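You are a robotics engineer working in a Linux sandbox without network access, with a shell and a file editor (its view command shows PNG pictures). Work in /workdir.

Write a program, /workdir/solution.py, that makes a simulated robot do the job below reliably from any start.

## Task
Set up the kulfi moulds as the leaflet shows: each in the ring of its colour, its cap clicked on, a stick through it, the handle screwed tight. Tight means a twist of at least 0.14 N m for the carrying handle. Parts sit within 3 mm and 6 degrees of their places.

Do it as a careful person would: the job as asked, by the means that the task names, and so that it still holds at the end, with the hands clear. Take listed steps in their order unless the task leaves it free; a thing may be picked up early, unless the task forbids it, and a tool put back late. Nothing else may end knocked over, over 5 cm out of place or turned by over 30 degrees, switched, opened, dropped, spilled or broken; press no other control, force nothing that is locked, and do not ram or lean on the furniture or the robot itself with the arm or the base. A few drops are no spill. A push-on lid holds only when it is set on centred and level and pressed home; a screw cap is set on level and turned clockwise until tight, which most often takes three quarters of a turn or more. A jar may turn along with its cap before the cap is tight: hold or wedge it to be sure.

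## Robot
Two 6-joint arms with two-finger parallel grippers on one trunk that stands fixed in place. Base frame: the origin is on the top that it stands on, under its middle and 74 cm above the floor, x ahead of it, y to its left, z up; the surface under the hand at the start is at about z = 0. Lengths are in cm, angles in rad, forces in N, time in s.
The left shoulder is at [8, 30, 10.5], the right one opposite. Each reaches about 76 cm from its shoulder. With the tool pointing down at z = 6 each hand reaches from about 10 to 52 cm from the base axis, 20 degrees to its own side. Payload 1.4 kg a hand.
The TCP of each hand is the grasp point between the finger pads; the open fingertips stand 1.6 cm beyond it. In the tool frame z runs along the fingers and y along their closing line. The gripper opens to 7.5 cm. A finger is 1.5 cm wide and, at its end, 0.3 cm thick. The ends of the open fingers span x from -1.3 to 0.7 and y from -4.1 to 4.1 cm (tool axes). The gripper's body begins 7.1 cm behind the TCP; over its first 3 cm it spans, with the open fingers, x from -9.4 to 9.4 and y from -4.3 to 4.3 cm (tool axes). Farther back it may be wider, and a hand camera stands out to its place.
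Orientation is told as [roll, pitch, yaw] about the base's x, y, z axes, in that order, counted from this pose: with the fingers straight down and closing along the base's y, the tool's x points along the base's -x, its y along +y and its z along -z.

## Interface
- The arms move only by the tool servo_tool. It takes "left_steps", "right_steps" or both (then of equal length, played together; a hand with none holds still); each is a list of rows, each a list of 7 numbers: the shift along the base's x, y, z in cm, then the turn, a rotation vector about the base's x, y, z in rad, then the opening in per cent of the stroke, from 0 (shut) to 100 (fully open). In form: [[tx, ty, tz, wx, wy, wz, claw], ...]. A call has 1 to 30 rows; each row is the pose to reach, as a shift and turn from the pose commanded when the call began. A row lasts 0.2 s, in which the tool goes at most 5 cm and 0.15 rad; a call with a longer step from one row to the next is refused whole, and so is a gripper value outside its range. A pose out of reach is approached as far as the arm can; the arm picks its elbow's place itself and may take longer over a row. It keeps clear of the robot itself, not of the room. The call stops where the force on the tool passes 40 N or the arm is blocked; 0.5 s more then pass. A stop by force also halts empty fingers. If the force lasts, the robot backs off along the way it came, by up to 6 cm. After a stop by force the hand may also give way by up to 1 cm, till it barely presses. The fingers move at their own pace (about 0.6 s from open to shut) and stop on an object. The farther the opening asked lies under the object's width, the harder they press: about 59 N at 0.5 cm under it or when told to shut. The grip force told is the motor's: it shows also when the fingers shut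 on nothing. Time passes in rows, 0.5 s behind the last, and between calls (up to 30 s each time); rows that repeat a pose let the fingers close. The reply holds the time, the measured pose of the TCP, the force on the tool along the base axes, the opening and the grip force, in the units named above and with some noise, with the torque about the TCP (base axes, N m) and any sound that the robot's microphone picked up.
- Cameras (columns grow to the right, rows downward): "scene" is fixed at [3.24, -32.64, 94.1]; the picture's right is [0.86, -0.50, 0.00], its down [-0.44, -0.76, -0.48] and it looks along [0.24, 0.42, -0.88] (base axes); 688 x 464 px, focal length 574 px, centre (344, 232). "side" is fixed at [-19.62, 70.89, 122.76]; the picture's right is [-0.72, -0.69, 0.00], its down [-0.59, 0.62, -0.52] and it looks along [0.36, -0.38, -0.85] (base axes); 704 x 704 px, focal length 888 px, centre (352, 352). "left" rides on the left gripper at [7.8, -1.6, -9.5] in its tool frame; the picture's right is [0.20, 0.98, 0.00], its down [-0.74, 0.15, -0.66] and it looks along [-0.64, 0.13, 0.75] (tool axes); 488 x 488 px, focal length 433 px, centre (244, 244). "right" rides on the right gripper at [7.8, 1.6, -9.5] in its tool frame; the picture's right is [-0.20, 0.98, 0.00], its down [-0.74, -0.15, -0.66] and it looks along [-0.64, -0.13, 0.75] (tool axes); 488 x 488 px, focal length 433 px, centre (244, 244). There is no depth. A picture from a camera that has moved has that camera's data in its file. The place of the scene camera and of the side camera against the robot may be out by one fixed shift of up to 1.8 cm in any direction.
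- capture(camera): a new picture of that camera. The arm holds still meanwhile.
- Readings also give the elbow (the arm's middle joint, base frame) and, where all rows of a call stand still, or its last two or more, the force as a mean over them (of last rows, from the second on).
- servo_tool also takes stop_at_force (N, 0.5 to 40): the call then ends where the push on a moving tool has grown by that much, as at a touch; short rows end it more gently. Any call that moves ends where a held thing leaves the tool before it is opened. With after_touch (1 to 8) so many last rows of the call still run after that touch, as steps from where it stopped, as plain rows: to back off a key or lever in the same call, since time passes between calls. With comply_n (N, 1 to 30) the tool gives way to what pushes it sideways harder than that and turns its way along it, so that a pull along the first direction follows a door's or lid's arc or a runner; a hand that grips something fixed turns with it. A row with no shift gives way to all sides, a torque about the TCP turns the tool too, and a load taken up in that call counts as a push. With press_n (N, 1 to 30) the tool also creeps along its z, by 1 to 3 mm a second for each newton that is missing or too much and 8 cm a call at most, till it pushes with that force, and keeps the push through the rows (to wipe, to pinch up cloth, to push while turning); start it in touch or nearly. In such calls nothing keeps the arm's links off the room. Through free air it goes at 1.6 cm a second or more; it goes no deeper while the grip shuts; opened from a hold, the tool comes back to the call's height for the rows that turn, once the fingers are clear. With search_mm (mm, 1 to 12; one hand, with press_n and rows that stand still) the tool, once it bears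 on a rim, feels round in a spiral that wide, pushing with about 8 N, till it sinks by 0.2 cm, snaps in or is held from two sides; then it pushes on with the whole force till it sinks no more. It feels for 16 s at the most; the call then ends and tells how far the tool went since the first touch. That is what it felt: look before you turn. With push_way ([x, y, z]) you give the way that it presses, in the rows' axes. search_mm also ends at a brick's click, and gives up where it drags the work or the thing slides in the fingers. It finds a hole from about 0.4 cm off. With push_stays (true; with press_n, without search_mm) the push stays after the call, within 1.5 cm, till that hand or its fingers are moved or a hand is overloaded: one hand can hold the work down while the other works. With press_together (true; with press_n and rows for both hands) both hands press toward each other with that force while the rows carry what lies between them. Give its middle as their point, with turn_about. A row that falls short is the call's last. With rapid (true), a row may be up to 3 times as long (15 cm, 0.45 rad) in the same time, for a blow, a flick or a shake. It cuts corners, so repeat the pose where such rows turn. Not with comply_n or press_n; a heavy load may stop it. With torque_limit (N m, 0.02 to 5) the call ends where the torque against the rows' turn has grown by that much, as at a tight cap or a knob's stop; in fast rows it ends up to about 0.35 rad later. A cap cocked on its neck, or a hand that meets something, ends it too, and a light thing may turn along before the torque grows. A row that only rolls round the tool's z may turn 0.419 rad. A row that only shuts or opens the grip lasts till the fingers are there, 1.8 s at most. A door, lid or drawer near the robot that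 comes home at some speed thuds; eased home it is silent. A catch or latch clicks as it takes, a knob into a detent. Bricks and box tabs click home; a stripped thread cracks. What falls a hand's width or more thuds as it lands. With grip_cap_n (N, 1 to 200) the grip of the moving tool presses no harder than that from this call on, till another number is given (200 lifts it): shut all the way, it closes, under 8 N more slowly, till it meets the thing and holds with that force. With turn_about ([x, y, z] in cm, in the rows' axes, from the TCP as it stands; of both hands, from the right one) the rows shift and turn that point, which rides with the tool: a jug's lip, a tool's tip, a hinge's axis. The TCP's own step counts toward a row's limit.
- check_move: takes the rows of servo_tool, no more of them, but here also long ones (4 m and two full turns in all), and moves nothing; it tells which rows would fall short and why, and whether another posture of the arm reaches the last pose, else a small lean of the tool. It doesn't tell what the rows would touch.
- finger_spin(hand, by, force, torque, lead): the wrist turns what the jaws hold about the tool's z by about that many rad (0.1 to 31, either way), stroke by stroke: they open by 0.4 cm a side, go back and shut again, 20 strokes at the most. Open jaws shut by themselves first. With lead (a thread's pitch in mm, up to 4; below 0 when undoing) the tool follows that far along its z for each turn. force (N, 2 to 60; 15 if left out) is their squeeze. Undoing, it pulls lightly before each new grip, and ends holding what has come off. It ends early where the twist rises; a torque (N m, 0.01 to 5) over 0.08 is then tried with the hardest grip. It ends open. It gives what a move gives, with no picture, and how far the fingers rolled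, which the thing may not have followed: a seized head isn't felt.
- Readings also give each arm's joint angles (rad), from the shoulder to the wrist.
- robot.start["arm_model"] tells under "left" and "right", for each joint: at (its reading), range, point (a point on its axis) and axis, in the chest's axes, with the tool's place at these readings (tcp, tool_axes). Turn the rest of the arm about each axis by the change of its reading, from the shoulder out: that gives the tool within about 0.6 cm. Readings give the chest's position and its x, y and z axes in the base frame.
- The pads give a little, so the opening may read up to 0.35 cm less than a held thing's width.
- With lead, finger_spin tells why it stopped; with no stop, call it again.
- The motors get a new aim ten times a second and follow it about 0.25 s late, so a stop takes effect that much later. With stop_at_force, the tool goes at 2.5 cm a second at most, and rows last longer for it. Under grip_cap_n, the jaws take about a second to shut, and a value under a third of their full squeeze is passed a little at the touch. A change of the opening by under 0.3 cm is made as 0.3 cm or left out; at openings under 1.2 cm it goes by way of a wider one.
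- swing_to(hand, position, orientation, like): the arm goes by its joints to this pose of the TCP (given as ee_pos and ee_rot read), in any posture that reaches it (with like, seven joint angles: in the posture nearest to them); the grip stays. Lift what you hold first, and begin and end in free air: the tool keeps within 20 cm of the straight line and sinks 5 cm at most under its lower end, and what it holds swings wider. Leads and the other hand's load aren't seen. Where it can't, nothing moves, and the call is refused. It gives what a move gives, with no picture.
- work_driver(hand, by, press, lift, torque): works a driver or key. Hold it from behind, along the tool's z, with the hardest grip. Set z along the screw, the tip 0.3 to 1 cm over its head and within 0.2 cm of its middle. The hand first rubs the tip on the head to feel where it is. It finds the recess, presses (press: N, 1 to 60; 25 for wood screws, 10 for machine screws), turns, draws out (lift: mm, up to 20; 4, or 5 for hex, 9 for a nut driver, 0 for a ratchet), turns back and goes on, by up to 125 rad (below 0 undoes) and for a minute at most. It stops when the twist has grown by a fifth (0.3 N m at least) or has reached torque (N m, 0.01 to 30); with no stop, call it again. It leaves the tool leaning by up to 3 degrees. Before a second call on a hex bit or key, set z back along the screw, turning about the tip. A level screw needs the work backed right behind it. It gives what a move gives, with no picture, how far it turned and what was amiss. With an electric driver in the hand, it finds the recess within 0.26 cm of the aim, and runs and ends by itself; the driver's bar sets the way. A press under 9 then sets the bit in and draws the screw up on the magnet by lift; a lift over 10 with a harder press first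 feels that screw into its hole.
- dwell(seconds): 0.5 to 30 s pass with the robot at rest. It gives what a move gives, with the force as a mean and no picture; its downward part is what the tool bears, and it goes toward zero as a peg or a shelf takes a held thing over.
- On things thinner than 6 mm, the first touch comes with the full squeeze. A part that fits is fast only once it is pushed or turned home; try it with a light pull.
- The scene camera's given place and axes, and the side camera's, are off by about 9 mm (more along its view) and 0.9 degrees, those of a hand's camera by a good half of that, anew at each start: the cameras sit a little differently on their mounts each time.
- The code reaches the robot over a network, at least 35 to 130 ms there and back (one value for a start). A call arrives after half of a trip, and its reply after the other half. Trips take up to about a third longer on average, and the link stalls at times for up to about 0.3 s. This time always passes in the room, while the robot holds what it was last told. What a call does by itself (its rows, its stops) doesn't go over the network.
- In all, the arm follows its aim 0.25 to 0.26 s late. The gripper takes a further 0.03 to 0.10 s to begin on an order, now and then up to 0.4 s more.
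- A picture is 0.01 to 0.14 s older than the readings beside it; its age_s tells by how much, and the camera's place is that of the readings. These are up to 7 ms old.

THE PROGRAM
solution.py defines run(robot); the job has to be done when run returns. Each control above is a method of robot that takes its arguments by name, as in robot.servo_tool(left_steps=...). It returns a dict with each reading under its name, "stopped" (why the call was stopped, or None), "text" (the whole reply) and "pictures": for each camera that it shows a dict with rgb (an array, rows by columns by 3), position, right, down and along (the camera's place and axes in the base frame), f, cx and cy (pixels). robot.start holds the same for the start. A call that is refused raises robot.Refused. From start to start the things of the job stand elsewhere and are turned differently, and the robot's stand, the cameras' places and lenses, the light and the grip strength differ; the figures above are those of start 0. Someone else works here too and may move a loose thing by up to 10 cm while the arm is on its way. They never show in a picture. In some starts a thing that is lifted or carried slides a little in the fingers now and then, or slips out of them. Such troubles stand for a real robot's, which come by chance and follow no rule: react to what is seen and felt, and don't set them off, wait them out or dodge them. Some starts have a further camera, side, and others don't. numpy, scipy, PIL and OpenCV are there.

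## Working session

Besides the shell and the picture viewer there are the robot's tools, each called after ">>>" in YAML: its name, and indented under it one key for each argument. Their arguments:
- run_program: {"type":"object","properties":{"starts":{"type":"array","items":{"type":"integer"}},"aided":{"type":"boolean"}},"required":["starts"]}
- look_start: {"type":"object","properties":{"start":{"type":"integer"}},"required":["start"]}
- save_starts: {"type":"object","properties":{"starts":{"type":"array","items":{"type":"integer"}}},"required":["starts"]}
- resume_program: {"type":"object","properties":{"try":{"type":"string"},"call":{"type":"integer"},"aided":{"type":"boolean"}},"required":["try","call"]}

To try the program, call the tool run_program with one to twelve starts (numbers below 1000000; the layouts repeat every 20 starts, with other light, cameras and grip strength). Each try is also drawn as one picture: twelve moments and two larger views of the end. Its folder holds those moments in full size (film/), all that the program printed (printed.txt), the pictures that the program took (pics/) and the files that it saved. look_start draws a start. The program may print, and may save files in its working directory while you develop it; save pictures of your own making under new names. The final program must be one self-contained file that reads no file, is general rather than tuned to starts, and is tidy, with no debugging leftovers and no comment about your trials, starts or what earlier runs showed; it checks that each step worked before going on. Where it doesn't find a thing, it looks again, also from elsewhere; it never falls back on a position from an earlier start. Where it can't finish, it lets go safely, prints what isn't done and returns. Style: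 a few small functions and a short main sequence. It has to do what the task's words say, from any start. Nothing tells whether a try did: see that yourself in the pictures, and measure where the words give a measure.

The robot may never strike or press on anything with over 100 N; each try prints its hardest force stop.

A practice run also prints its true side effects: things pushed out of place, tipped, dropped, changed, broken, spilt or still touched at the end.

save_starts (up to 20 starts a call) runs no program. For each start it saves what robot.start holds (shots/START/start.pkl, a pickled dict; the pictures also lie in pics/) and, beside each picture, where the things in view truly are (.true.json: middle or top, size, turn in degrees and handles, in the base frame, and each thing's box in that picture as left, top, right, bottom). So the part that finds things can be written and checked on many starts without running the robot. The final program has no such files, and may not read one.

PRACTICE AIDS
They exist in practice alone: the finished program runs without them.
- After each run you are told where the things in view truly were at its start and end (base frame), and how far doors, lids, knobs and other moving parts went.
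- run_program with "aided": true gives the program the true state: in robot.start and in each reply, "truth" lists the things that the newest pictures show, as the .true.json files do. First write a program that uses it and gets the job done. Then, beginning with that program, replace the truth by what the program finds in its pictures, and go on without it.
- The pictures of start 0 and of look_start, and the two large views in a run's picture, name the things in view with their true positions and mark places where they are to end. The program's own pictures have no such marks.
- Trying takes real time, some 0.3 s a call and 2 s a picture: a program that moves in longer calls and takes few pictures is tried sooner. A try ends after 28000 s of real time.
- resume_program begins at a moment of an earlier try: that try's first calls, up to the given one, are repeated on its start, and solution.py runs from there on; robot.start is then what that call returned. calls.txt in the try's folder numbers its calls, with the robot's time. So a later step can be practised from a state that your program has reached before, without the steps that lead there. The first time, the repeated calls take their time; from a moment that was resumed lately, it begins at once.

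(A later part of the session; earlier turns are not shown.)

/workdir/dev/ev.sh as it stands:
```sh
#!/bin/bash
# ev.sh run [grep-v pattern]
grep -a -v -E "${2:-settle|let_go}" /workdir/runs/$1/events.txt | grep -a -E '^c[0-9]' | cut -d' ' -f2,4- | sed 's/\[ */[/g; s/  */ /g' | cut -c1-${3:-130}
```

```bash
cd /workdir && cat src/80_look.py src/50_things.py
```

```text
# ---------------------------------------------------------------- looking round

# Until the table has been looked at, the arms keep above all that may stand on it and in front of where the leaflet may lean.
UNSEEN = [Solid(shift([30, 0, 0]), (200, 200, 15)), Solid(shift([38, 0, 0]) @ turn(1, LEAFLET_LEAN) @ shift([30, 0, 0]), (30, 200, 200))]
RANDOM = np.random.default_rng(0)
CLOSE_UPS = np.array([turn(2, heading * DEG) @ turn(1, (90 + dip) * DEG) @ turn(2, (90 + spin) * DEG) @ shift([0, 0.2 * distance, -distance])
                      for heading, dip, spin, distance in grid(np.arange(0, 360, 12), [5, 15, 25, 35, 45, 55], [-60, -40, -20, 0, 20, 40, 60], [22, 26, 31, 37, 44])])


class Hand(Arm):
    """An arm with its camera, the postures that it looks from, and what it holds (held is that part's pose in the tool frame)."""

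    def __init__(self, robot, side):
        super().__init__(robot, side)
        self.camera, self.part, self.held = HandCamera(self), None, None
        self.parking = np.array([1.4 if side == "left" else -1.4, 0.05, 0.95, 1.4, 0, 0])
        self.lookouts = RANDOM.uniform([-1.9, -1.1, 0.5, -0.3, -1.3, -1.9], [1.9, 1.2, 2.6, 1.45, 1.3, 1.9], (14000, 6))

    @property
    def load(self):
        return NO_BALLS if self.part is None else carried(self.held, self.part.balls)

    def check_grip(self):
        low, high = self.part.widths
        if not low < self.width < high:
            raise Failed(f"the {self.side} hand hasn't got the {self.part}")

    def holding(self, frame, height):
        """The tool pose, turned no more than need be, that has the held part at a height on a frame's axis."""
        now = inv(frame) @ self.pose @ self.held
        return frame @ shift(height * UP) @ inv(standing(pos(now), now[:3, 2])) @ now @ inv(self.held)

    def over(self, seat, height):
        """The tool pose that has the held part by height over its entry, on the arc along which the shoulder lowers it in."""
        return self.arc(self.holding(seat, self.part.entry - 0.25), pos(self.held), height + 0.25)

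    def sight(self, points):
        """How well each point is seen from each lookout, from 0 to 1, and the way from it to the camera."""
        cameras, points = np.float32(self.forward(self.lookouts) @ self.camera.mount), np.float32(points)
        local = apply(inv(cameras), points)
        across, down = np.moveaxis(local[..., :2] / np.maximum(local[..., 2:], 1), -1, 0)
        open_view = (abs(across) < 0.5) & (down > -0.5) & ((down < -0.14) | ((abs(across) < 0.23) & (down < 0.45)))
        return open_view * ((72 - np.linalg.norm(local, axis=-1)) / 27).clip(0, 1), pos(cameras)[:, None] - points

    def sight_from_above(self, points):
        sight, ways = self.sight(points)
        return sight * ((unit(ways)[..., 2] - 0.4) / 0.4).clip(0, 1), ways[:, 0]


class Watcher:
    """The two hands and the fixed cameras, and the scene as they have seen it."""

    def __init__(self, robot):
        self.robot, self.scene = robot, Scene()
        self.hands = [Hand(robot, "left"), Hand(robot, "right")]
        self.corrections = {name: np.eye(4) for name in ("scene", "side") if name in robot.start["pictures"]}
        for hand in self.hands:
            hand.lookouts = np.vstack([q[self.room(hand).gaps(q, FULL_OPENING).min(-1) > 3.5] for q in np.split(hand.lookouts, 10)])

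    def other(self, hand):
        return self.hands[hand is self.hands[0]]

    def room(self, hand, *but, now=False):
        """What a hand has to keep clear of, now or once the other is parked."""
        known, other = UNSEEN + POLE if self.scene.spots is None else self.scene.solids(*but), self.other(hand)
        column = Solid(hand.base @ shift(-3 * UP), (0, 0, 7.5), 7.3, least=0.2)     # the controller shies from it
        return Room(hand, known + [column] + arm_solids(other, other.q if now else other.parking))

    def move(self, hand, q, within=0.01):
        """Takes a hand through free air to joint angles q."""
        if abs(hand.q - q).max() > within:
            hand.swing(self.room(hand, hand.part, now=True).route(q, hand.load, hand.lookouts))

    def park(self, hand):
        self.move(hand, hand.parking, 0.15)

    def travel(self, hand, q):
        self.park(self.other(hand))
        self.move(hand, q)

    def look(self, hand, picture=None):
        picture = picture or self.robot.capture(camera=hand.side)["pictures"][hand.side]
        view = hand.camera.view(picture, hand.width)
        other = self.other(hand)
        robot = POLE + arm_solids(hand, view.q)[:3] + arm_solids(other, other.q)[:-1]
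        return view.without([solid.corners for solid in robot]).without([apply(other.pose, finger) for finger in hand_solids(other.width)], 8)

    def look_from(self, hand, q):
        self.travel(hand, q)
        return self.without_loads(self.look(hand))

    def without_loads(self, view):
        return view.without([solid.corners for hand in self.hands if hand.part for solid in hand.part.shape.solids(hand.pose @ hand.held)])

    def vantage(self, hand, tool, point):
        """The joint angles nearest to a tool pose at which the camera has a point well in sight, and not behind a held cap."""
        steps = grid([0, 2, 4, 6, 9, 12], [0, 2, 4, 6], [0, 10, 20, 30, 40])
        ahead = unit((tool @ hand.camera.mount)[:3, 2] * [1, 1, 0])
        tools = shift(steps[:, 1:2] * UP - steps[:, :1] * ahead) @ tool @ turn(1, steps[:, 2] * DEG)
        q, (across, down, along) = hand.inverse(tools), apply(inv(tools @ hand.camera.mount), point[None])[:, 0].T
        gaps = self.room(hand, hand.part).gaps(q, hand.width, hand.load).min(-1)
        costs = steps @ [1, 1, 0.25] + 200 * (-0.42 - down / along).clip(0) + 200 * (abs(across) / along - 0.35).clip(0)
        costs += 80 * (down / along + 0.26).clip(0) * isinstance(hand.part, Cap)
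        return q[np.where((joint_room(q) > 0.05) & (gaps >= min(gaps[0], 1.5)), costs, 1e3 + costs[0] + steps.sum(1)).argmin()]

    def watch(self, hand, point, *across):
        """Brings the other hand to where its camera has a clear, near view of a point by this one's fingers, square to some directions."""
        other, cameras = self.other(hand), shift(point) @ CLOSE_UPS
        q = np.vstack([other.inverse(cameras @ inv(other.camera.mount)), other.lookouts[other.sight(point[None] - 3 * UP)[0][:, 0] * other.sight(point[None] + 5 * UP)[0][:, 0] > 0.9]])
        ways = pos(other.forward(q) @ other.camera.mount) - point
        costs = 4 * ((unit(ways) @ np.transpose(across))**2).sum(1) + np.linalg.norm(ways, axis=1) / 15 + 0.15 * abs(q - other.q).sum(1) + 0.3 * (q[:, 4:]**2).sum(1)
        costs[len(cameras):] += 1.5
        best = np.argsort(np.where(joint_room(q) > 0.05, costs, np.inf))[:1000]
        gaps = self.room(other, now=True).gaps(q[best], FULL_OPENING).min(-1)
        rays = point + unit(ways[best])[:, None] * np.arange(3, 16, 0.5)[:, None]
        hidden = 1 - np.min([solid.gap(rays).min(1) for solid in self.scene.things(hand.part)], 0).clip(0, 1.2)
        able = (joint_room(q[best]) > 0.05) & (gaps > 1.5)
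        for k in best[able][np.argsort((costs[best] + 3 * hidden + 1.5 * (3.2 - gaps).clip(0))[able])[:20:3]]:
            with suppress(Failed):
                return self.move(other, q[k])
        raise Failed(f"the {other.side} hand can't get a view of the {hand.part}")

    def fixed_views(self):
        """Views from the fixed cameras, with the hands out of the way."""
        self.travel(self.hands[0], self.hands[0].parking)
        robot, views = POLE + [solid for hand in self.hands for solid in arm_solids(hand, hand.q)], {}
        for name, correction in self.corrections.items():
            picture = self.robot.capture(camera=name)["pictures"][name]
            views[name] = View(picture, correction @ camera_pose(picture)).without([solid.corners for solid in robot])
            views[name].grey = table_grey(views[name])
        return views

    def scan(self, points, need, most):
        """Yields views of some points, up to so many a hand, each time from the lookout that shows most of what is still needed."""
        sights = {hand: hand.sight_from_above(points) for hand in self.hands}
        suited = np.argmax([np.sort(sight, 0)[-8:].sum(0) + 0.01 * sight.sum(0) for sight, _ in sights.values()], 0)
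        for hand in sorted(self.hands, key=lambda hand: abs(hand.q - hand.parking).max() < 0.15):
            sight, eyes = sights[hand]
            own, fresh = need * (suited == self.hands.index(hand)), RANDOM.uniform(0.7, 1, len(eyes))
            enough = 0.015 * (need**2).sum()
            for _ in range(most):
                gains = (np.minimum(sight, own) * own).sum(1) * fresh
                if gains.max() <= enough:
                    break
                best = (gains / (6 + abs(hand.lookouts - hand.q).sum(1))).argmax()
                view = self.look_from(hand, hand.lookouts[best])
                own = (own - sight[best] * sample(view.free, view.pixels(points)).clip(0.3)).clip(0)
                fresh *= (np.linalg.norm(eyes - eyes[best], axis=1) / 12).clip(0, 1)
                yield view

    def spot_stand(self, view, low=(0, -50), high=(60, 50)):
        """The stand's fit in a view, or None."""
        guess, score = Overhead([view], low, high).stand(self.scene.tops)
        fit = self.scene.fit_stand(view, guess) if score > 1.3 else None
        return fit if fit and fit.support > 0.65 - 0.035 * sum(mould.done for mould in self.scene.moulds) and fit.seen > 120 else None

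    def spot_stand_askew(self, view):
        """The stand's fit in a view from an uncalibrated hand, which is turned toward the stand's known place if need be."""
        low, high = pos(self.scene.stand) - 22, pos(self.scene.stand) + 22
        for _ in range(3):
            fit = self.spot_stand(view, low, high)
            if fit:
                return fit
            ways = (unit(pos(stand - view.pose) + 5 * UP) for stand in (Overhead([view], low, high).stand(self.scene.tops)[0], self.scene.stand))
            view.pose = nudged(view.pose, [0, 0, 0, *np.cross(*ways)])
        return None

    def locate_stand(self):
        """Finds the stand roughly, with a fixed camera or else with the hands'."""
        points = grid(np.arange(20, 48, 4.0), np.arange(-36, 37, 4.0), [5])
        for views in (self.fixed_views().values(), self.scan(points, np.full(len(points), 2.0), 8)):
            for fit in filter(None, map(self.spot_stand, views)):
                return self.scene.move_stand(fit.pose)
        raise Failed("the stand is nowhere to be seen")

    def sight_stand(self, hand):
        """Looks at the stand in postures that differ as much as they can."""
        sight, variety, sightings = hand.sight_from_above(apply(self.scene.stand, 1.3 * RING_PLACES + 5 * UP))[0].mean(1), 2.5, []
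        for _ in range(10):
            q = hand.lookouts[(sight**1.5 * variety * RANDOM.uniform(0.8, 1, len(sight))).argmax()]
            variety = np.minimum(variety, np.linalg.norm((hand.lookouts - q) * [1, 1, 1, 1.5, 1.5, 1], axis=1))
            view = self.look_from(hand, q)
            sightings.append((view, self.spot_stand_askew(view)))
            if sum(fit is not None for _, fit in sightings) == 6:
                break
        return [(view, fit) for view, fit in sightings if fit]

    def calibrate(self, hand, anchored):
        """Calibrates a hand on the stand, which keeps its known place if anchored and not moved. Returns the views taken."""
        for _ in range(3):
            sightings = self.sight_stand(hand)
            if len(sightings) >= 4:
                stand, misfits = hand.camera.calibrate(sightings, level(sightings[-1][1].pose), 6)
                if anchored and np.linalg.norm(difference(stand, self.scene.stand) * [1, 1, 1, 0, 0, 30]) < 1.5:
                    stand, misfits = hand.camera.calibrate(sightings, self.scene.stand, 0.05)
                if np.sort(misfits)[-2] < 10 and misfits[-1] < 25:
                    self.scene.move_stand(stand)
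                    return [self.look(hand, view.picture) for view, _ in sightings]
            self.locate_stand()
        raise Failed(f"the {hand.side} hand's camera can't be calibrated")

    def get_ready(self):
        """Raises the hands, calibrates all cameras on the stand and maps the table."""
        for hand in self.hands:
            frame = shift(pos(hand.pose)) @ turn(2, hand.q[0])
            hand.line(frame @ shift([-1, 0, 11]) @ turn(1, -27 * DEG) @ inv(frame) @ hand.pose, 2.5)
        self.locate_stand()
        first, second = sorted(self.hands, key=lambda hand: np.linalg.norm(pos(hand.base) - pos(self.scene.stand)))
        views = self.calibrate(first, False) + self.calibrate(second, True)
        views += self.scan(*self.unseen(views), 8)
        for name, view in self.fixed_views().items():
            fit = self.spot_stand(view)
            if fit:
                self.corrections[name] = self.scene.stand @ inv(fit.pose)
                view.pose = self.corrections[name] @ view.pose
                views.append(view)
        self.scene.map_fixtures(self.overhead(views))
        self.find(self.scene.moulds + self.scene.caps + [self.scene.handle], views)

    def overhead(self, views):
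        y = pos(self.scene.stand)[1]
        return Overhead(views, (-4, y - 58), (68, y + 58))

    def unseen(self, views):
        """Points of the table where parts may lie, and how many more good looks each needs."""
        overhead = self.overhead(views)
        points = overhead.places[::6, ::6] + 3 * UP
        looks = overhead.map("table", 3)[::6, ::6, 1] if views else 0 * points[..., 0]
        robot = POLE + [solid for hand in self.hands for solid in arm_solids(hand, hand.q)[:2]]
        open_ground = np.min([solid.gap(points - 2.8 * UP) for solid in robot + self.scene.things(*self.scene.parts)], 0) > 1
        wanted = open_ground & (abs(points[..., 0] - 28) < 27) & (abs(points[..., 1] - pos(self.scene.stand)[1] - 3) < 46)
        return points[wanted], (1.5 - looks[wanted]).clip(0)

    def find_holder(self):
        middle = pos(self.scene.holder[0].pose) * [1, 1, 0] if self.scene.holder else pos(self.scene.stand) - [0, 26, 0]
        points = middle + grid([-6, 0, 6], [-9, 0, 9], [8])
        self.scene.map_holder(self.overhead(list(self.scan(points, np.full(len(points), 3.0), 5))))

    def find(self, parts, views, merits=(0.58, 0.52, 0.46, 0.42)):
        """Finds parts in some views, and takes more views for those that are missing or doubtful, asking less of each round."""
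        for round_, least in enumerate(merits):
            overhead, doubts = self.overhead(views), []
            for part in sorted(parts, key=lambda part: part.shade == "white"):
                fit = self.scene.search(part, overhead, (2 + round_) * (4 if part.shade == "white" else 2)) if views else None
                part.pose = fit.pose if fit and fit.merit > least else None
                doubts += [apply(fit.pose, part.shape.core)[1]] if fit and 0.25 < fit.merit <= least else []
            parts = [part for part in parts if part.pose is None]
            if not parts:
                return
            points, need = self.unseen(views)
            if len(doubts) < len(parts):
                views = views + list(self.scan(points, need + 0.3, 5))
            if doubts:
                views = views + list(self.scan(np.array(doubts), np.full(len(doubts), 1.8), 4))


# ---------------------------------------------------------------- shapes

MOULD = Turned([(1.19, 0, 2.19, 7.67), (2.19, 7.67, 2.19, 8.8)], [(1.19, 0), (2.19, 8.8), (2.045, 8.8)])
CAP = Turned([(2.52, 0, 2.52, 1.01), (0.84, 1, 0.84, 1.89)], [(2.52, 0), (2.52, 1.01), (0.84, 1.03), (0.84, 1.89), (0.55, 1.89)])
STICK = Turned([(0.3, 0, 0.3, 13.5)], [(0.3, 0), (0.3, 13.5)])
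STICK_IN_HOLDER = Turned([(0.3, 3.5, 0.3, 13.5)], [(0.38, 3.5), (0.3, 13.5)])
HANDLE = Turned([(0.98, 0, 0.98, 1.27), (0.98, 1.27, 0.41, 1.84), (0.41, 1.84, 0.41, 9.8), (0.5, 9.8, 1.57, 10.1), (1.57, 10.1, 1.57, 11.8), (1.57, 11.8, 1.12, 12.1)],
                [(0.98, 0), (0.98, 1.27), (1.57, 10.1), (1.57, 11.8, -1, 0), (1.12, 12.1)])
KNOB = Turned([(1.57, 10.1, 1.57, 12.1)], [(1.57, 12.1)])
RING = Turned([], [(2.74, 5, -1, 0.12), (2.74, 4.9, 0.12, 1), (1.96, 5, 0.4, 1), (1.82, 4.6, -1, 0.1)])
RING_EDGE = Turned([], [(2.74, 5)])
PLATE = Turned([], [(10, 4.85, -1, 0.2)])
RING_PLACES = pos(turn(2, np.arange(6) * 60 * DEG) @ shift([7, 0, 0]))
HOLDER_PLACES = grid([-2, 2], [-5, 0, 5], [0.9])
SHAFT = Turned([(0.3, 4, 0.3, 13.5)], [(0.3, 13.5)])
BOARD = Slab((14.5, 11), 0.9)
LEAFLET, LEAFLET_LEAN = Slab((9.5, 21), 0.2), 28 * DEG


def headings(step, most=180):
    return turn(2, np.arange(-most, most + (most < 180), step) * DEG)


def leaning(tilt, height, step=360):
    """Poses of a thing that leans by tilt toward each heading, with its foot at that height."""
    return list(shift(height * UP) @ headings(step) @ turn(1, tilt * DEG))


# ---------------------------------------------------------------- finding things

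class Overhead:
    """What some views show of a part of the table, as maps at chosen heights."""

    CELL = 0.5

    def __init__(self, views, low, high):
        axes = [np.arange(a, b, self.CELL) for a, b in zip(low[:2], high[:2])]
        self.views, self.places = views, grid(*axes, [0]).reshape(len(axes[0]), -1, 3)
        self.bounds, self.maps = (low, high), {}

    def map(self, shade, z):
        """The weighted votes for a shade, and the weights."""
        if (shade, z) not in self.maps:
            shades, points = list(SHADES) if shade in SHADES else [shade], self.places.reshape(-1, 3) + z * UP
            votes = np.zeros((len(points), len(shades) + 1), np.float32)
            for view in self.views:
                uv = view.pixels(points)
                seen = np.flatnonzero(sample(view.free, uv))
                weights = (view.f / 13 / np.linalg.norm(points[seen] - pos(view.pose), axis=-1)).clip(0, 1.3)**2
                votes[seen] += np.transpose([view.tint(name, uv[seen]) * weights for name in shades] + [weights])
            self.maps.update({(name, z): votes[:, [k, -1]].reshape(len(self.places), -1, 2).copy() for k, name in enumerate(shades)})
        return self.maps[shade, z]

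    def share(self, shade, cuts):
        """For each place, the share of the shade under masks, given as (height, mask), that are centred on it."""
        votes = sum(cv2.filter2D(self.map(shade, z), -1, mask.astype(np.float32), borderType=cv2.BORDER_CONSTANT) for z, mask in cuts)
        return votes[..., 0] / (votes[..., 1] + 0.08 * sum(mask.sum() for _, mask in cuts) + 1e-6)

    def window(self, radius):
        steps = np.arange(-round(radius / self.CELL), round(radius / self.CELL) + 1) * self.CELL
        return grid(steps, steps, [0]).reshape(len(steps), -1, 3)

    def likely(self, shape, shade, rests, count=1, allowed=1):
        """The poses at which the shade best fills the shape and not its surroundings."""
        rests = np.array([shift(-apply(rest, shape.core).mean(0) * [1, 1, 0]) @ rest for rest in rests])
        scores, window = [], self.window(shape.size + 1.6)
        for rest in rests:
            heights = np.round(2 * apply(rest, shape.core)[:, 2]) / 2
            cuts = [(z, apply(inv(rest), window + z * UP)) for z in (heights if np.ptp(heights) > 2 else heights[len(heights) // 2:][:1])]
            inner = self.share(shade, [(z, shape.inside(points, 0.1)) for z, points in cuts])
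            inner += 0.7 * self.share("black", [(z, KNOB.inside(points, 0.1)) for z, points in cuts]) - 0.4 if shape is HANDLE else 0
            scores.append(inner - 0.8 * self.share(shade, [(z, shape.inside(points, 1.6) & ~shape.inside(points, 0.5)) for z, points in cuts]))
        scores, poses, alike = np.array(scores) * allowed, [], rests[:, :3, 2] @ rests[:, :3, 2].T > 0.85
        while len(poses) < count and scores.max() > 0.15:
            k, i, j = np.unravel_index(scores.argmax(), scores.shape)
            poses.append(shift(self.places[i, j]) @ rests[k])
            near = np.linalg.norm(self.places - self.places[i, j], axis=-1) < max(3, shape.size - 5)
            scores[:, near] *= 0.75 * ~alike[k, :, None]
        return poses

    def stand(self, tops):
        """The stand's likeliest pose and its score, from the circles (height, inner radius, outer radius) in which each ring's colour shows."""
        radii, turns, scores = np.linalg.norm(self.window(5), axis=-1), headings(3), 0
        for shade, place, circles in zip(COLOURS, RING_PLACES, tops):
            if shade != "white":
                match = self.share(shade, [(z, (radii >= inner) & (radii < outer)) for z, inner, outer in circles])
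                match -= self.share(shade, [(z, abs(radii - outer - 1.3) < 0.6) for z, _, outer in circles])
                steps = np.round(apply(turns, place[None])[:, 0, :2] / self.CELL).astype(int) + 14
                scores += np.array([np.pad(match.clip(0), 14)[i:, j:][:match.shape[0], :match.shape[1]] for i, j in steps])
        k, i, j = np.unravel_index(scores.argmax(), scores.shape)
        return shift(self.places[i, j]) @ turns[k], scores.max()


def filling(view, shape, shade, pose):
    """How much of the shape is in sight, and how much of that has the shade."""
    uv = view.pixels(apply(pose, shape.flesh))
    free = sample(view.free, uv)
    return free.mean(), ((view.tint(shade, uv) * free).sum() + 0.2) / (free.sum() + 0.5)


def refine(shape, shade, guess, views, slack, slip=1.5):
    """Fits a thing of one shade in the views that show it best. Its merit says how well it fits."""
    scales = [view.f / np.linalg.norm(pos(guess) - pos(view.pose)) for view in views]
    worth = [np.prod(filling(view, shape, shade, guess)) * scale for view, scale in zip(views, scales)]
    best = [k for k in np.argsort(worth)[::-1][:4] if worth[k] >= 0.3 * max(worth)]
    views, slip = [views[k] for k in best], slip if len(best) > 1 else 0.01
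    reaches = np.round(max(scales[best[0]] / 13, 1) * np.array([12, 8, 5, 4]))
    rough = shade in SHADES and Fit(shape.silhouette, guess, [view.tinted(shade) for view in views], np.multiply(slack, [1, 1, 0.15, 0.2, 0.2, 1]), reaches, slip)
    fit = Fit(shape, guess, views, slack, (5, 4, 3, 2, 2), slip, rough.x if rough else None)
    fit.merit = fit.support * np.mean([filling(view, shape, shade, fit.pose)[1] for view in views]) * fit.seen / (fit.seen + 20)
    if shape is STICK:
        fit.merit *= 1.25
    if shape is HANDLE:
        fit.merit *= (0.6 + np.mean([filling(view, KNOB, "black", fit.pose)[1] for view in views])) * fit.seen / (fit.seen + 60)
    return fit


def look_closely(shape, shade, guess, views, slack):
    """Fits a thing that lies within a centimetre of a guess in near views."""
    steps = grid(*[0.35 * np.arange(-int(room / 0.35), int(room / 0.35) + 1) for room in slack[:3]])
    starts = [np.r_[step, np.zeros(3 + 2 * len(views))] for step in steps[np.linalg.norm(steps / slack[:3], axis=1) < 1.01]]
    fits = [Fit(shape, guess, views, slack, (8, 6, 4, 3, 2, 2), start=start) for start in starts]
    fits += [refine(shape, shade, guess, views, slack)] if len(views) == 1 else []
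    for fit in fits:
        fit.filled = np.mean([filling(view, shape, shade, fit.pose)[1] for view in views])
    return max(fits, key=lambda fit: fit.support * (1 + fit.filled) * fit.seen / (fit.seen + 20) * np.exp(-0.02 * np.sum((fit.x[:6] / slack)**2)))
```

```bash
cd /workdir && dev/ev.sh 032_start77 'settle|let_go|miss|ready|dipped|enter' 170 | tail -50; grep -a -v '^c[0-9]' runs/032_start77/events.txt | head -40
```

```text
p56 ## None ["left hand out of reach, approached as far as the arm can: row 1 (row 1: the arm would meet the robot's body; short by 0.7 cm and 0.0 rad)"]
p56 FAILED the left arm was stopped: out of reach
p56 MOVE 10 call 252 green mould left 10.1 [22. 47.34 0.9 ] 0.7
p57 fit MOULD green f0.99 s0.71 n129 [-0.11 -0.12 0. ] [-0.1 -0.3 -0.2]
p57 .spot green mould 
p58 fit MOULD green f0.92 s0.78 n130 [-0.03 0.08 0.03] [-0. -0.2 0.4]
p58 .spot green mould 
p58 ## None ["left hand out of reach, approached as far as the arm can: row 3 (row 3: the arm would meet the robot's body; short by 0.8 cm and 0.017 rad)"]
p58 ## None ["left hand out of reach, approached as far as the arm can: row 1 (row 1: the arm would meet the robot's body; short by 0.6 cm and 0.017 rad)"]
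p58 ## None ["left hand out of reach, approached as far as the arm can: row 1 (row 1: the arm would meet the robot's body; short by 0.5 cm and 0.0 rad)"]
p58 ## None ["left hand out of reach, approached as far as the arm can: row 1 (row 1: the arm would meet the robot's body; short by 0.5 cm and 0.0 rad)"]
p58 ## None ["left hand out of reach, approached as far as the arm can: row 1 (row 1: the arm would meet the robot's body; short by 0.6 cm and 0.0 rad)"]
p58 ## None ["left hand out of reach, approached as far as the arm can: row 1 (row 1: the arm would meet the robot's body; short by 1.7 cm and 0.07 rad)"]
p58 ## None ["left hand out of reach, approached as far as the arm can: row 1 (row 1: the arm would meet the robot's body; short by 1.8 cm and 0.07 rad)"]
p58 ## None ["left hand out of reach, approached as far as the arm can: row 1 (row 1: the arm would meet the robot's body; short by 1.6 cm and 0.07 rad)"]
p58 ## None ["left hand out of reach, approached as far as the arm can: row 1 (row 1: the arm would meet the robot's body; short by 1.7 cm and 0.07 rad)"]
p58 ## None ["left hand out of reach, approached as far as the arm can: row 1 (row 1: the arm would meet the robot's body; short by 1.1 cm and 0.017 rad)"]
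p58 FAILED the left arm was stopped: out of reach
p58 MOVE 11 call 267 green mould left 13.3 [22. 47.34 0.9 ] 0.7
p58 ## None ["left hand out of reach, approached as far as the arm can: row 1 (row 1: the arm would meet the robot's body; short by 2.8 cm and 0.052 rad)"]
p58 FAILED the left arm was stopped: out of reach
p58 MOVE 12 call 268 green mould left 15.7 [22. 7.34 0. ] 0.7
p59 fit MOULD green f1.00 s0.89 n49 [0.17 0.06 0. ] [-0.1 -0.8 0.4]
p59 .spot green mould 
p59 ## None ["left hand out of reach, approached as far as the arm can: row 1 (row 1: the arm would meet the robot's body; short by 0.7 cm and 0.017 rad)"]
p60 fit MOULD green f1.00 s0.88 n49 [0.03 0.02 -0.03] [0. 0.3 -0.1]
p60 .spot green mould 
p60 ## None ["left hand out of reach, approached as far as the arm can: row 1 (row 1: the arm would meet the robot's body; short by 0.6 cm and 0.0 rad)"]
p60 FAILED the left arm was stopped: out of reach
p60 MOVE 13 call 274 green mould left 18.2 [8. 65.34 0. ] 0.7
p61 fit MOULD green f1.00 s0.89 n50 [0. -0.05 0. ] [0. 0.1 -0.1]
p61 .spot green mould 
p62 fit MOULD green f0.80 s0.68 n117 [-0.05 -0.26 -0. ] [0. 0.3 -0.4]
p62 .spot green mould 
p63 fit MOULD green f0.86 s0.81 n126 [-0.09 0.1 -0. ] [0. -0. 0.2]
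p63 .spot green mould 
p63 ## None ["left hand out of reach, approached as far as the arm can: row 2 (row 2: the arm would meet the robot's body; short by 0.5 cm and 0.0 rad)"]
p63 FAILED the left arm was stopped: out of reach
p63 MOVE 14 call 282 green mould left 20.2 [22. 7.34 0. ] 0.7
p64 fit MOULD green f1.00 s0.84 n81 [0.12 0.14 0.03] [0. 0.1 0.2]
p64 .spot green mould 
p65 fit MOULD green f0.77 s0.75 n111 [-0.02 -0.22 -0.03] [-0. -0.1 -0.5]
p65 .spot green mould 
p65 ## None ["left hand out of reach, approached as far as the arm can: row 2 (row 2: the arm would meet the robot's body; short by 0.4 cm and 0.0 rad)"]
p66 fit MOULD green f0.82 s0.78 n127 [-0.11 0.07 -0.02] [0. 0.1 0.2]
p66 .spot green mould 
p66 ## None ["left hand out of reach, approached as far as the arm can: row 1 (row 1: the arm would meet the robot's body; short by 0.7 cm and 0.017 rad)"]
p66 FAILED the left arm was stopped: out of reach
p66 FAILED not every mould could be put in its place
p66 cpu 26 MB 262
```

```bash
cd /workdir && cat src/60_scene.py; sed -n 1,154p src/10_geometry.py | grep -n -A32 'def links'
```

```text
# ---------------------------------------------------------------- the parts and the scene

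def grip_poses(heights, tilts, depth=0.0, skews=(0,)):
    """Tool poses in a part's frame: the point of its axis at each height lies by depth beyond the TCP."""
    return np.array([shift(height * UP) @ hand_pose(0, tilt * DEG) @ shift([0.2, 0, -depth]) @ turn(2, skew * DEG)
                     for height, tilt, skew in grid(heights, tilts, skews)])


def either_way(*tilts):
    return np.r_[tilts, np.negative(tilts)]


def axis_balls(*balls):
    return np.array([[0, 0, height, radius] for height, radius in balls], float)


class Part:
    """A loose part. Its pose has its foot for origin and its axis for z.

    shape, top: all of it, and what shows once it is home. rests: how it may lie about. balls: the room it takes in the hand.
    Heights of its foot: entry, where it meets its seat; seat, where the hand lets go; rest, where it ends.
    It is lined up by gap over its entry, to within play; a thin part takes both hands' cameras for that.
    It is best held by a hand that leans by best_tilt, and pressed home by one that leans by no more than most_tilt.
    """

    lift, opening, thin, tight, most_tilt = 5.5, FULL_OPENING, False, True, 180

    def __init__(self, shade, ring=None):
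        self.shade, self.ring = shade, ring
        self.pose, self.done, self.failed_tools = None, False, ()

    def __str__(self):
        return type(self).__name__.lower() if self.ring is None else f"{COLOURS[self.ring]} {type(self).__name__.lower()}"

    @property
    def lying(self):
        return self.pose[2, 2] < 0.6

    @property
    def middle(self):
        return pos(self.pose @ shift(self.shape.length / 2 * UP))

    def grips(self, goal):
        """The grips that serve to take it to a goal on the table, or home if there is none."""
        if self.lying and goal is not None and goal[2, 2] < 0.6:
            return self.turning_grips
        return self.lying_grips if self.lying else self.standing_grips

    @property
    def shown(self):
        return self.top if self.done else self.shape

    def approach(self, tools):
        """From where the open hand comes in to these poses."""
        return 5 * unit(UP - tools[..., :3, 1] * tools[..., 2:3, 1])


class Mould(Part):
    shape, top = MOULD, Turned([(1.8, 4.7, 2.19, 7.67), (2.19, 7.67, 2.19, 8.8)], [(2.19, 8.8), (2.045, 8.8)])
    rests = leaning(0, 0.45) + leaning(83, 1.6, 18) + leaning(28, 0.8, 45)
    balls = axis_balls((1, 1.4), (3, 1.6), (5, 1.9), (7.3, 2.4))
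    standing_grips = grip_poses([7.5], [5, 15, 25, 35, 45, -15, -30])
    lying_grips = grip_poses([7.2], either_way(48, 55, 62, 70, 83, 96, 110, 124), 0.2)
    turning_grips = grip_poses([7.2], either_way(70, 83, 96, 110), 0.2)
    widths, force, best_tilt = (3.7, 4.7), 15, 22
    entry, seat, rest, gap, play = 5.0, 0.7, 0.7, 0.8, 0.3


class Cap(Part):
    shape = top = CAP
    rests = leaning(0, 0.45)
    balls = np.c_[circle(1.6, 0.6, 6)[0], np.full(6, 1.0)]
    standing_grips = lying_grips = turning_grips = grip_poses([0.62], [0, 7, 14, 20, 30, 40, 50, -12], 1.15)
    widths, force, best_tilt, most_tilt, opening = (4.6, 5.3), 40, 10, 20, 7.0
    entry, seat, rest, gap, play = 9.5, 8.7, 8.7, 1.6, 0.15


class Stick(Part):
    shape, top = STICK, Turned([(0.3, 9.7, 0.3, 13.5)], [(0.3, 13.5)])
    rests = leaning(90, 0.3, 5)[:36] + leaning(90, 1.2, 5)[:36]
    balls = axis_balls(*[(height, 0.4) for height in np.arange(0.3, 13.5, 1.6)])
    standing_grips = np.concatenate([grip_poses([height], [tilt], 0.6) for height, tilt in [(6.9, 22), (6.4, 30), (5.7, 38), (5.3, 46), (5.2, 54)]])
    lying_grips = grip_poses([4.5], either_way(48, 55, 62, 76, 90), 1.3)
    turning_grips = grip_poses([6.7], either_way(76, 90), 1.3)
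    widths, force, best_tilt, opening, lift, thin = (0.25, 0.9), 40, 25, 3.0, 5.3, True
    entry, seat, rest, gap, play = 10.6, 7.6, 1.1, 0.7, 0.12

    @property
    def shown(self):
        return super().shown if self.done or self.lying else STICK_IN_HOLDER

    def approach(self, tools):
        return super().approach(tools) if self.lying else -4.5 * tools[..., :3, 2]


class Handle(Part):
    shape = top = HANDLE
    rests = leaning(87, 1.4, 8)
    balls = axis_balls((0.8, 1.2), (3, 0.5), (5, 0.5), (7, 0.5), (9, 0.6), (11, 1.8))
    standing_grips = lying_grips = grip_poses([10.95], [52, 58, 64, 70], 0.7)
    turning_grips = np.concatenate([grip_poses([height], either_way(76, 90, 104), depth, (-18, 0, 18)) for height, depth in [(5, 1.1), (7.5, 1.1), (10.95, 1)]])
    widths, force, best_tilt, opening, thin, tight = (0.45, 3.4), 50, 58, 5.5, True, False
    entry, seat, rest, gap, play = 6.6, 5.9, 5.35, 0.7, 0.1


TABLE = Solid(shift([30, 0, -10.5]), (200, 200, 10))     # floors count half a centimetre low, so that fingertips may reach them


class Scene:
    """Where everything is, as far as it is known."""

    def __init__(self):
        self.moulds, self.caps = ([kind(shade, ring) for ring, shade in enumerate(COLOURS)] for kind in (Mould, Cap))
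        self.sticks, self.handle = [Stick("wood") for _ in COLOURS], Handle("white")
        self.parts = self.moulds + self.caps + self.sticks + [self.handle]
        self.stand, self.boards, self.leaflet, self.holder, self.clutter, self.spots = None, [], [], [], [], None

    def overhang(self, points):
        """How far points lie beyond the edge of the nearest board."""
        beyond = [np.moveaxis(abs(apply(board.back, points)) - board.half, -1, 0) for board in self.boards]
        return np.min([corner_gap(x, y) for x, y, _ in beyond] + [np.full(points.shape[:-1], 99)], 0)

    def floor(self, points):
        return 0.9 * (self.overhang(points) < 0)

    def things(self, *but):
        """The solids that stand on the table."""
        stand = [] if self.stand is None else [Solid(self.stand @ shift(2.5 * UP), (0, 0, 2.5), 10), Solid(self.stand @ shift(5.8 * UP), (0, 0, 0.8), 1)]
        return self.leaflet + self.holder + stand + [solid for part in self.parts if part.pose is not None and part not in but for solid in part.shape.solids(part.pose)]

    def solids(self, *but):
        return [TABLE] + POLE + self.boards + self.clutter + self.things(*but)

    def stacks(self, part):
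        """The solids that the rings may hold by the time that a part is taken home."""
        kinds = [] if part.done else {Cap: [Mould, Cap], Handle: [Mould, Cap, Stick]}.get(type(part), [])
        return [solid for ring in range(len(COLOURS)) for kind in kinds for solid in kind.top.solids(self.home(ring, kind.rest))]

    def stack(self, part):
        """The part, and the parts under it in its ring."""
        column = [] if part.ring is None or not (part.done or part.thin) else [self.moulds[part.ring], self.caps[part.ring]]
        return [part] + column[:self.parts.index(part) // len(COLOURS)]

    def move_stand(self, pose):
        for part in self.parts:
            if part.done:
                part.pose = level(pose) @ inv(self.stand) @ part.pose
        self.stand = level(pose)

    def note_home(self, part):
        part.done, part.pose = True, self.seat(part) @ shift(part.rest * UP)

    def under(self, part):
        return {Cap: self.moulds, Stick: self.caps}[type(part)][part.ring] if isinstance(part, (Cap, Stick)) else None

    def seat(self, part):
        """The frame, at table height, on whose axis a part belongs."""
        under = self.under(part)
        return under.pose @ shift(-under.rest * UP) if under else self.home(part.ring, 0)

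    def home(self, ring, height):
        return shift(pos(self.stand @ shift(height * UP + (0 if ring is None else RING_PLACES[ring]))))

    @property
    def free_rings(self):
        return set(range(len(COLOURS))) - {stick.ring for stick in self.sticks if stick.done}

    @property
    def tops(self):
        """The heights and radii at which each ring's colour shows from above."""
        return [[(5, 0, 2.8), (10, 0, 2.5) if cap.done else (9.5, 0, 2.2)] if mould.done else [(5, 1.8, 2.8)] for mould, cap in zip(self.moulds, self.caps)]

    def fit_stand(self, view, guess, slack=(1.5, 1.5, 2.5, 0.07, 0.07, 0.1)):
        """The stand, with the parts that it has got, in one view, from a guess that is right to about half a centimetre."""
        seated = [part for part in self.moulds + self.caps + self.sticks if part.done]
        tips = [pos(inv(self.stand) @ part.pose @ shift(part.shape.length * UP)) for part in seated]
        places = [*RING_PLACES, (0, 0, 0)] + [(x, y, part.rest) for part, (x, y, _) in zip(seated, tips)]
        scale = view.f / np.linalg.norm(pos(guess) - pos(view.pose))
        rough = Fit(Group([RING_EDGE] * 6 + [PLATE] + [part.top.silhouette for part in seated], places), guess,
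                    [view.tinted("pink", "blue", "orange", "yellow", "green")], slack, np.round(scale * np.array([0.7, 0.6, 0.45]) + 1))
        shape = Group([RING] * 6 + [PLATE] + [part.top for part in seated], places)
        return max((Fit(shape, guess, [view], slack, (5, 4, 3, 3, 2, 2, 2), start=start) for start in (rough.x, None)), key=lambda fit: fit.support)

    def unhidden(self, views, point, *but):
        """The views without the things that stand in front of a point."""
        solids = [solid for solid in self.things(*but) if solid.corners[:, 2].max() > point[2] - 1.5]
        for view in views:
            eye = pos(view.pose)
            sight = np.linspace(eye, point, 30)
            yield view.without([solid.corners for solid in solids
                                if np.linalg.norm((pos(solid.pose) - eye)[:2]) < np.linalg.norm((point - eye)[:2]) + 1 and solid.gap(sight).min() < 7])

    def bare(self, view, stick):
        """The view without other things and the boards' edges, which look much like a lying stick."""
        rims = [apply(board.pose, np.array([[1, 1, 1], [-1, 1, 1], [-1, -1, 1], [1, -1, 1], [1, 1, 1]]) * board.half) for board in self.boards]
        edges = [rod(a, b, 0.6) for rim in rims for a, b in zip(rim, rim[1:])]
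        return view.without([solid.corners for solid in edges]).without([solid.corners for solid in self.clutter + self.things(stick)], 12)

    def resting(self, shape, guess):
        """The poses near a guess in which a shape may rest on the table or the boards."""
        if guess[2, 2] > 0.6 and shape in (MOULD, CAP):
            foot, radius = pos(guess @ shift(0.6 * shape.length * UP)) * [1, 1, 0], shape.cones[0, 0]
            beyond, *slope = self.overhang(foot + 0.5 * np.eye(4, 3, -1))
            poses = [shift(foot + z * UP) for z, able in ((0.9, beyond < 0.7), (0, beyond > radius - 0.7)) if able]
            if shape is CAP and -0.7 < beyond < radius + 0.3:
                poses += [standing(foot + z * UP, unit(UP + rise * unit(slope - beyond))) for z, rise in ((0.6, 0.22), (0.9, 0.36))]
            return poses + ([guess] if guess[2, 2] < 0.99 else [])
        ends, poses = apply(guess, np.outer([0.05, 0.93], shape.length * UP)) * [1, 1, 0], []
        for pair in (ends, ends[::-1])[:1 + (shape is HANDLE)]:
            floors = np.maximum(self.floor(pair), self.floor(pair.mean(0)[None]) * (shape is STICK))
            foot, head = pair + np.outer(floors + [shape.cones[0, 0], shape.cones[:, 2].max()], UP)
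            poses.append(standing(foot - 0.05 * shape.length * unit(head - foot), unit(head - foot)))
        return poses

    def lying_at(self, spot, shape):
        return [self.resting(shape, spot @ lying @ shift(-shape.length / 2 * UP))[0] for lying in leaning(90, 0, 45)]

    def search(self, part, overhead, count=3):
        """The fit of a part that is best in the overhead's views, or None."""
        points, shade, fits = overhead.places + 1.5 * UP, part.shade, []
        allowed = (np.min([solid.gap(points) for solid in POLE + MOUNTS + self.things(part)], 0) > 0.5) * np.interp(points[..., 0], [-3, 3, 52, 62], [0.3, 1, 1, 0.3])
        if part.shape is STICK:
            overhead, shade = Overhead([self.bare(view, part) for view in overhead.views], *overhead.bounds), "thin wood"
        for guess in overhead.likely(part.shape, shade, part.rests, count, allowed):
            views = sorted(overhead.views, key=lambda view: -np.prod(filling(view, part.shape, part.shade, guess)) * view.f / np.linalg.norm(pos(view.pose) - pos(guess)))
            views = list(self.unhidden(views[:6], apply(guess, part.shape.core)[1], part))
            for pose in self.resting(part.shape, guess):
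                loose = 0.04 if 1e-3 < abs(pose[2, 2]) < 0.999 else 0.003
                fits.append(refine(part.shape, shade, pose, views, (1.5, 1.5, 0.02, loose, loose, 0.2)))
        for fit in fits:
            middle = apply(fit.pose, part.shape.core)[1]
            fit.merit *= 0.6 if any(solid.gap(middle) < -1 for solid in self.clutter + MOUNTS) else 1
            fit.merit *= 0.87 if part.shade == "white" and any(solid.gap(middle) < 3 for solid in self.leaflet) else 1
        return max(fits, key=lambda fit: fit.merit, default=None)

    def map_fixtures(self, overhead):
        """Finds the boards, the leaflet, the sticks in their holder, and whatever else takes up room."""
        def fitted(shape, shade, guess):
            return Fit(shape, guess, [view.tinted(shade) for view in overhead.views], (1, 1, 0.005, 1e-4, 1e-4, 0.05), (10, 7, 5, 4)).pose

        self.boards = [Solid(fitted(BOARD, "wood", guess), (*BOARD.half, 0.4)) for guess in overhead.likely(BOARD, "wood", headings(4, 12), 2)]
        beyond = overhead.places[..., 0] > pos(self.stand)[0] + 12
        for guess in overhead.likely(LEAFLET, "white", headings(4, 16), 1, beyond):
            edge = fitted(LEAFLET, "table", guess) @ shift([-LEAFLET.half[0], 0, 0])
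            self.leaflet = [Solid(edge @ turn(1, LEAFLET_LEAN) @ shift([1, 0, 15]), (1, LEAFLET.half[1], 16)), Solid(edge @ shift([11, 0, 1]), (10, LEAFLET.half[1], 1))]
        self.map_holder(overhead)
        self.map_clutter(overhead)

    def map_holder(self, overhead):
        """Finds the holder by the sticks that may still stand in it, and notes those that do."""
        places = {stick: place for stick, place in zip(self.sticks, HOLDER_PLACES) if not stick.done and (stick.pose is None or not stick.lying)}
        shafts, away = Group([SHAFT] * len(places), list(places.values())), np.linalg.norm(overhead.places - pos(self.stand), axis=-1)
        allowed = (away > 12) * (np.linalg.norm(overhead.places - pos(self.holder[0].pose), axis=-1) < 12 if self.holder else self.floor(overhead.places) > 0)
        for guess in overhead.likely(shafts, "upright", headings(3, 15), 1, allowed):
            fit = Fit(shafts, guess, overhead.views, (0.5, 0.5, 0.005, 1e-4, 1e-4, 0.05), (4, 3, 3, 2), 1.5)
            poses = {stick: shift(pos(fit.pose @ shift(place))) for stick, place in places.items()}
            there = [stick for stick in poses if not self.holder or Fit(SHAFT, poses[stick], overhead.views, (0.1, 0.1, 0.01, 0.01, 0.01, 0.01), (3, 2, 2), 1).support > 0.55]
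            if there:
                self.holder = [Solid(fit.pose @ shift(2.2 * UP), (4, 7.5, 2.2))]
            for stick in there:
                stick.pose = poses[stick]

    def map_clutter(self, overhead):
        table, wood = overhead.map("table", 0.5), overhead.map("wood", 0.5)
        seen, known = table[..., 1] > 0.1, np.min([solid.gap(overhead.places + 0.3 * UP) for solid in self.solids()[1:]], 0) < 1.5
        covered = cv2.morphologyEx((seen & ~known & (table[..., 0] < 0.3 * table[..., 1])).astype(np.uint8), cv2.MORPH_OPEN, np.ones((14, 14)))
        count, labels = cv2.connectedComponents(covered)
        self.clutter = []
        for label in range(1, count):
            middle, size, angle = cv2.minAreaRect(overhead.places[labels == label][:, :2].astype(np.float32))
            pose, half = shift([*middle, 0]) @ turn(2, angle * DEG), np.divide(size, 2)
            self.clutter += [Solid(pose, (*half, 2.5)), Solid(pose, (*half + 1, 11), least=0.4)]
        bare = seen & (table[..., 0] + wood[..., 0] > 0.6 * table[..., 1])
        self.spots = overhead.places[::4, ::4][cv2.blur(bare.astype(np.float32), (14, 14))[::4, ::4] > 0.95]

    def free_spots(self, part):
        """Poses for a part to stand in, on level ground, and how much room each has."""
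        floors = self.floor(self.spots[:, None] + circle(3.5, 0, 12)[0])
        spots = (self.spots + floors[:, :1] * UP)[np.ptp(floors, axis=1) == 0]
        return shift(spots), np.min([solid.gap(spots + 1.5 * UP) for solid in POLE + self.clutter + self.things(part)], 0)
110:def links(base, q):
111-    """Frames of the shoulder, elbow, wrist pitch joint, wrist centre and tool."""
112-    shoulder = base @ turn(2, q[..., 0]) @ shift([2, 0, 0]) @ turn(1, q[..., 1])
113-    elbow = shoulder @ shift(UPPER_ARM * UP) @ turn(1, q[..., 2] - np.pi / 2)
114-    pitch = elbow @ shift(FOREARM) @ turn(1, q[..., 3])
115-    wrist = pitch @ shift([WRIST, 0, 0])
116-    tool = wrist @ turn(2, q[..., 4]) @ turn(1, np.pi / 2) @ turn(2, q[..., 5]) @ shift(HAND)
117-    return shoulder, elbow, pitch, wrist, tool
118-
119-
120-def forward(base, q):
121-    return links(base, q)[-1]
122-
123-
124-def inverse(base, pose):
125-    """Joint angles for tool poses; they lie outside the limits where a pose is out of reach."""
126-    pose = inv(base) @ pose
127-    x, z, w = pose[..., :3, 0], pose[..., :3, 2], pos(pose @ shift(-HAND))
128-    azimuth = np.arctan2(w[..., 1], w[..., 0])
129-    out = turn(2, azimuth)[..., :3, 0]
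130-    pitch = np.arctan2(-z[..., 2], (z * out).sum(-1))
131-    yaw = np.arcsin(np.clip((z * np.cross(UP, out)).sum(-1), -1, 1))
132-    r = np.hypot(w[..., 0], w[..., 1]) - 2 - WRIST * np.cos(pitch)
133-    h = w[..., 2] + WRIST * np.sin(pitch)
134-    d = np.hypot(r, h)
135-    lean = np.arctan2(r, h) - np.arccos(np.clip((UPPER_ARM**2 + d**2 - FOREARM @ FOREARM) / (2 * UPPER_ARM * d), -1, 1))
136-    fore = np.arctan2(UPPER_ARM * np.cos(lean) - h, r - UPPER_ARM * np.sin(lean)) + np.arctan2(FOREARM[2], FOREARM[0])
137-    back = -np.sin(pitch)[..., None] * out - np.cos(pitch)[..., None] * UP
138-    roll = np.arctan2((np.cross(back, x) * z).sum(-1), (back * x).sum(-1))
139-    beyond = (d - UPPER_ARM - np.linalg.norm(FOREARM)).clip(0)
140-    return np.stack([azimuth, lean, fore - lean + np.pi / 2 - beyond, pitch - fore, yaw, roll], -1)
141-
142-
```

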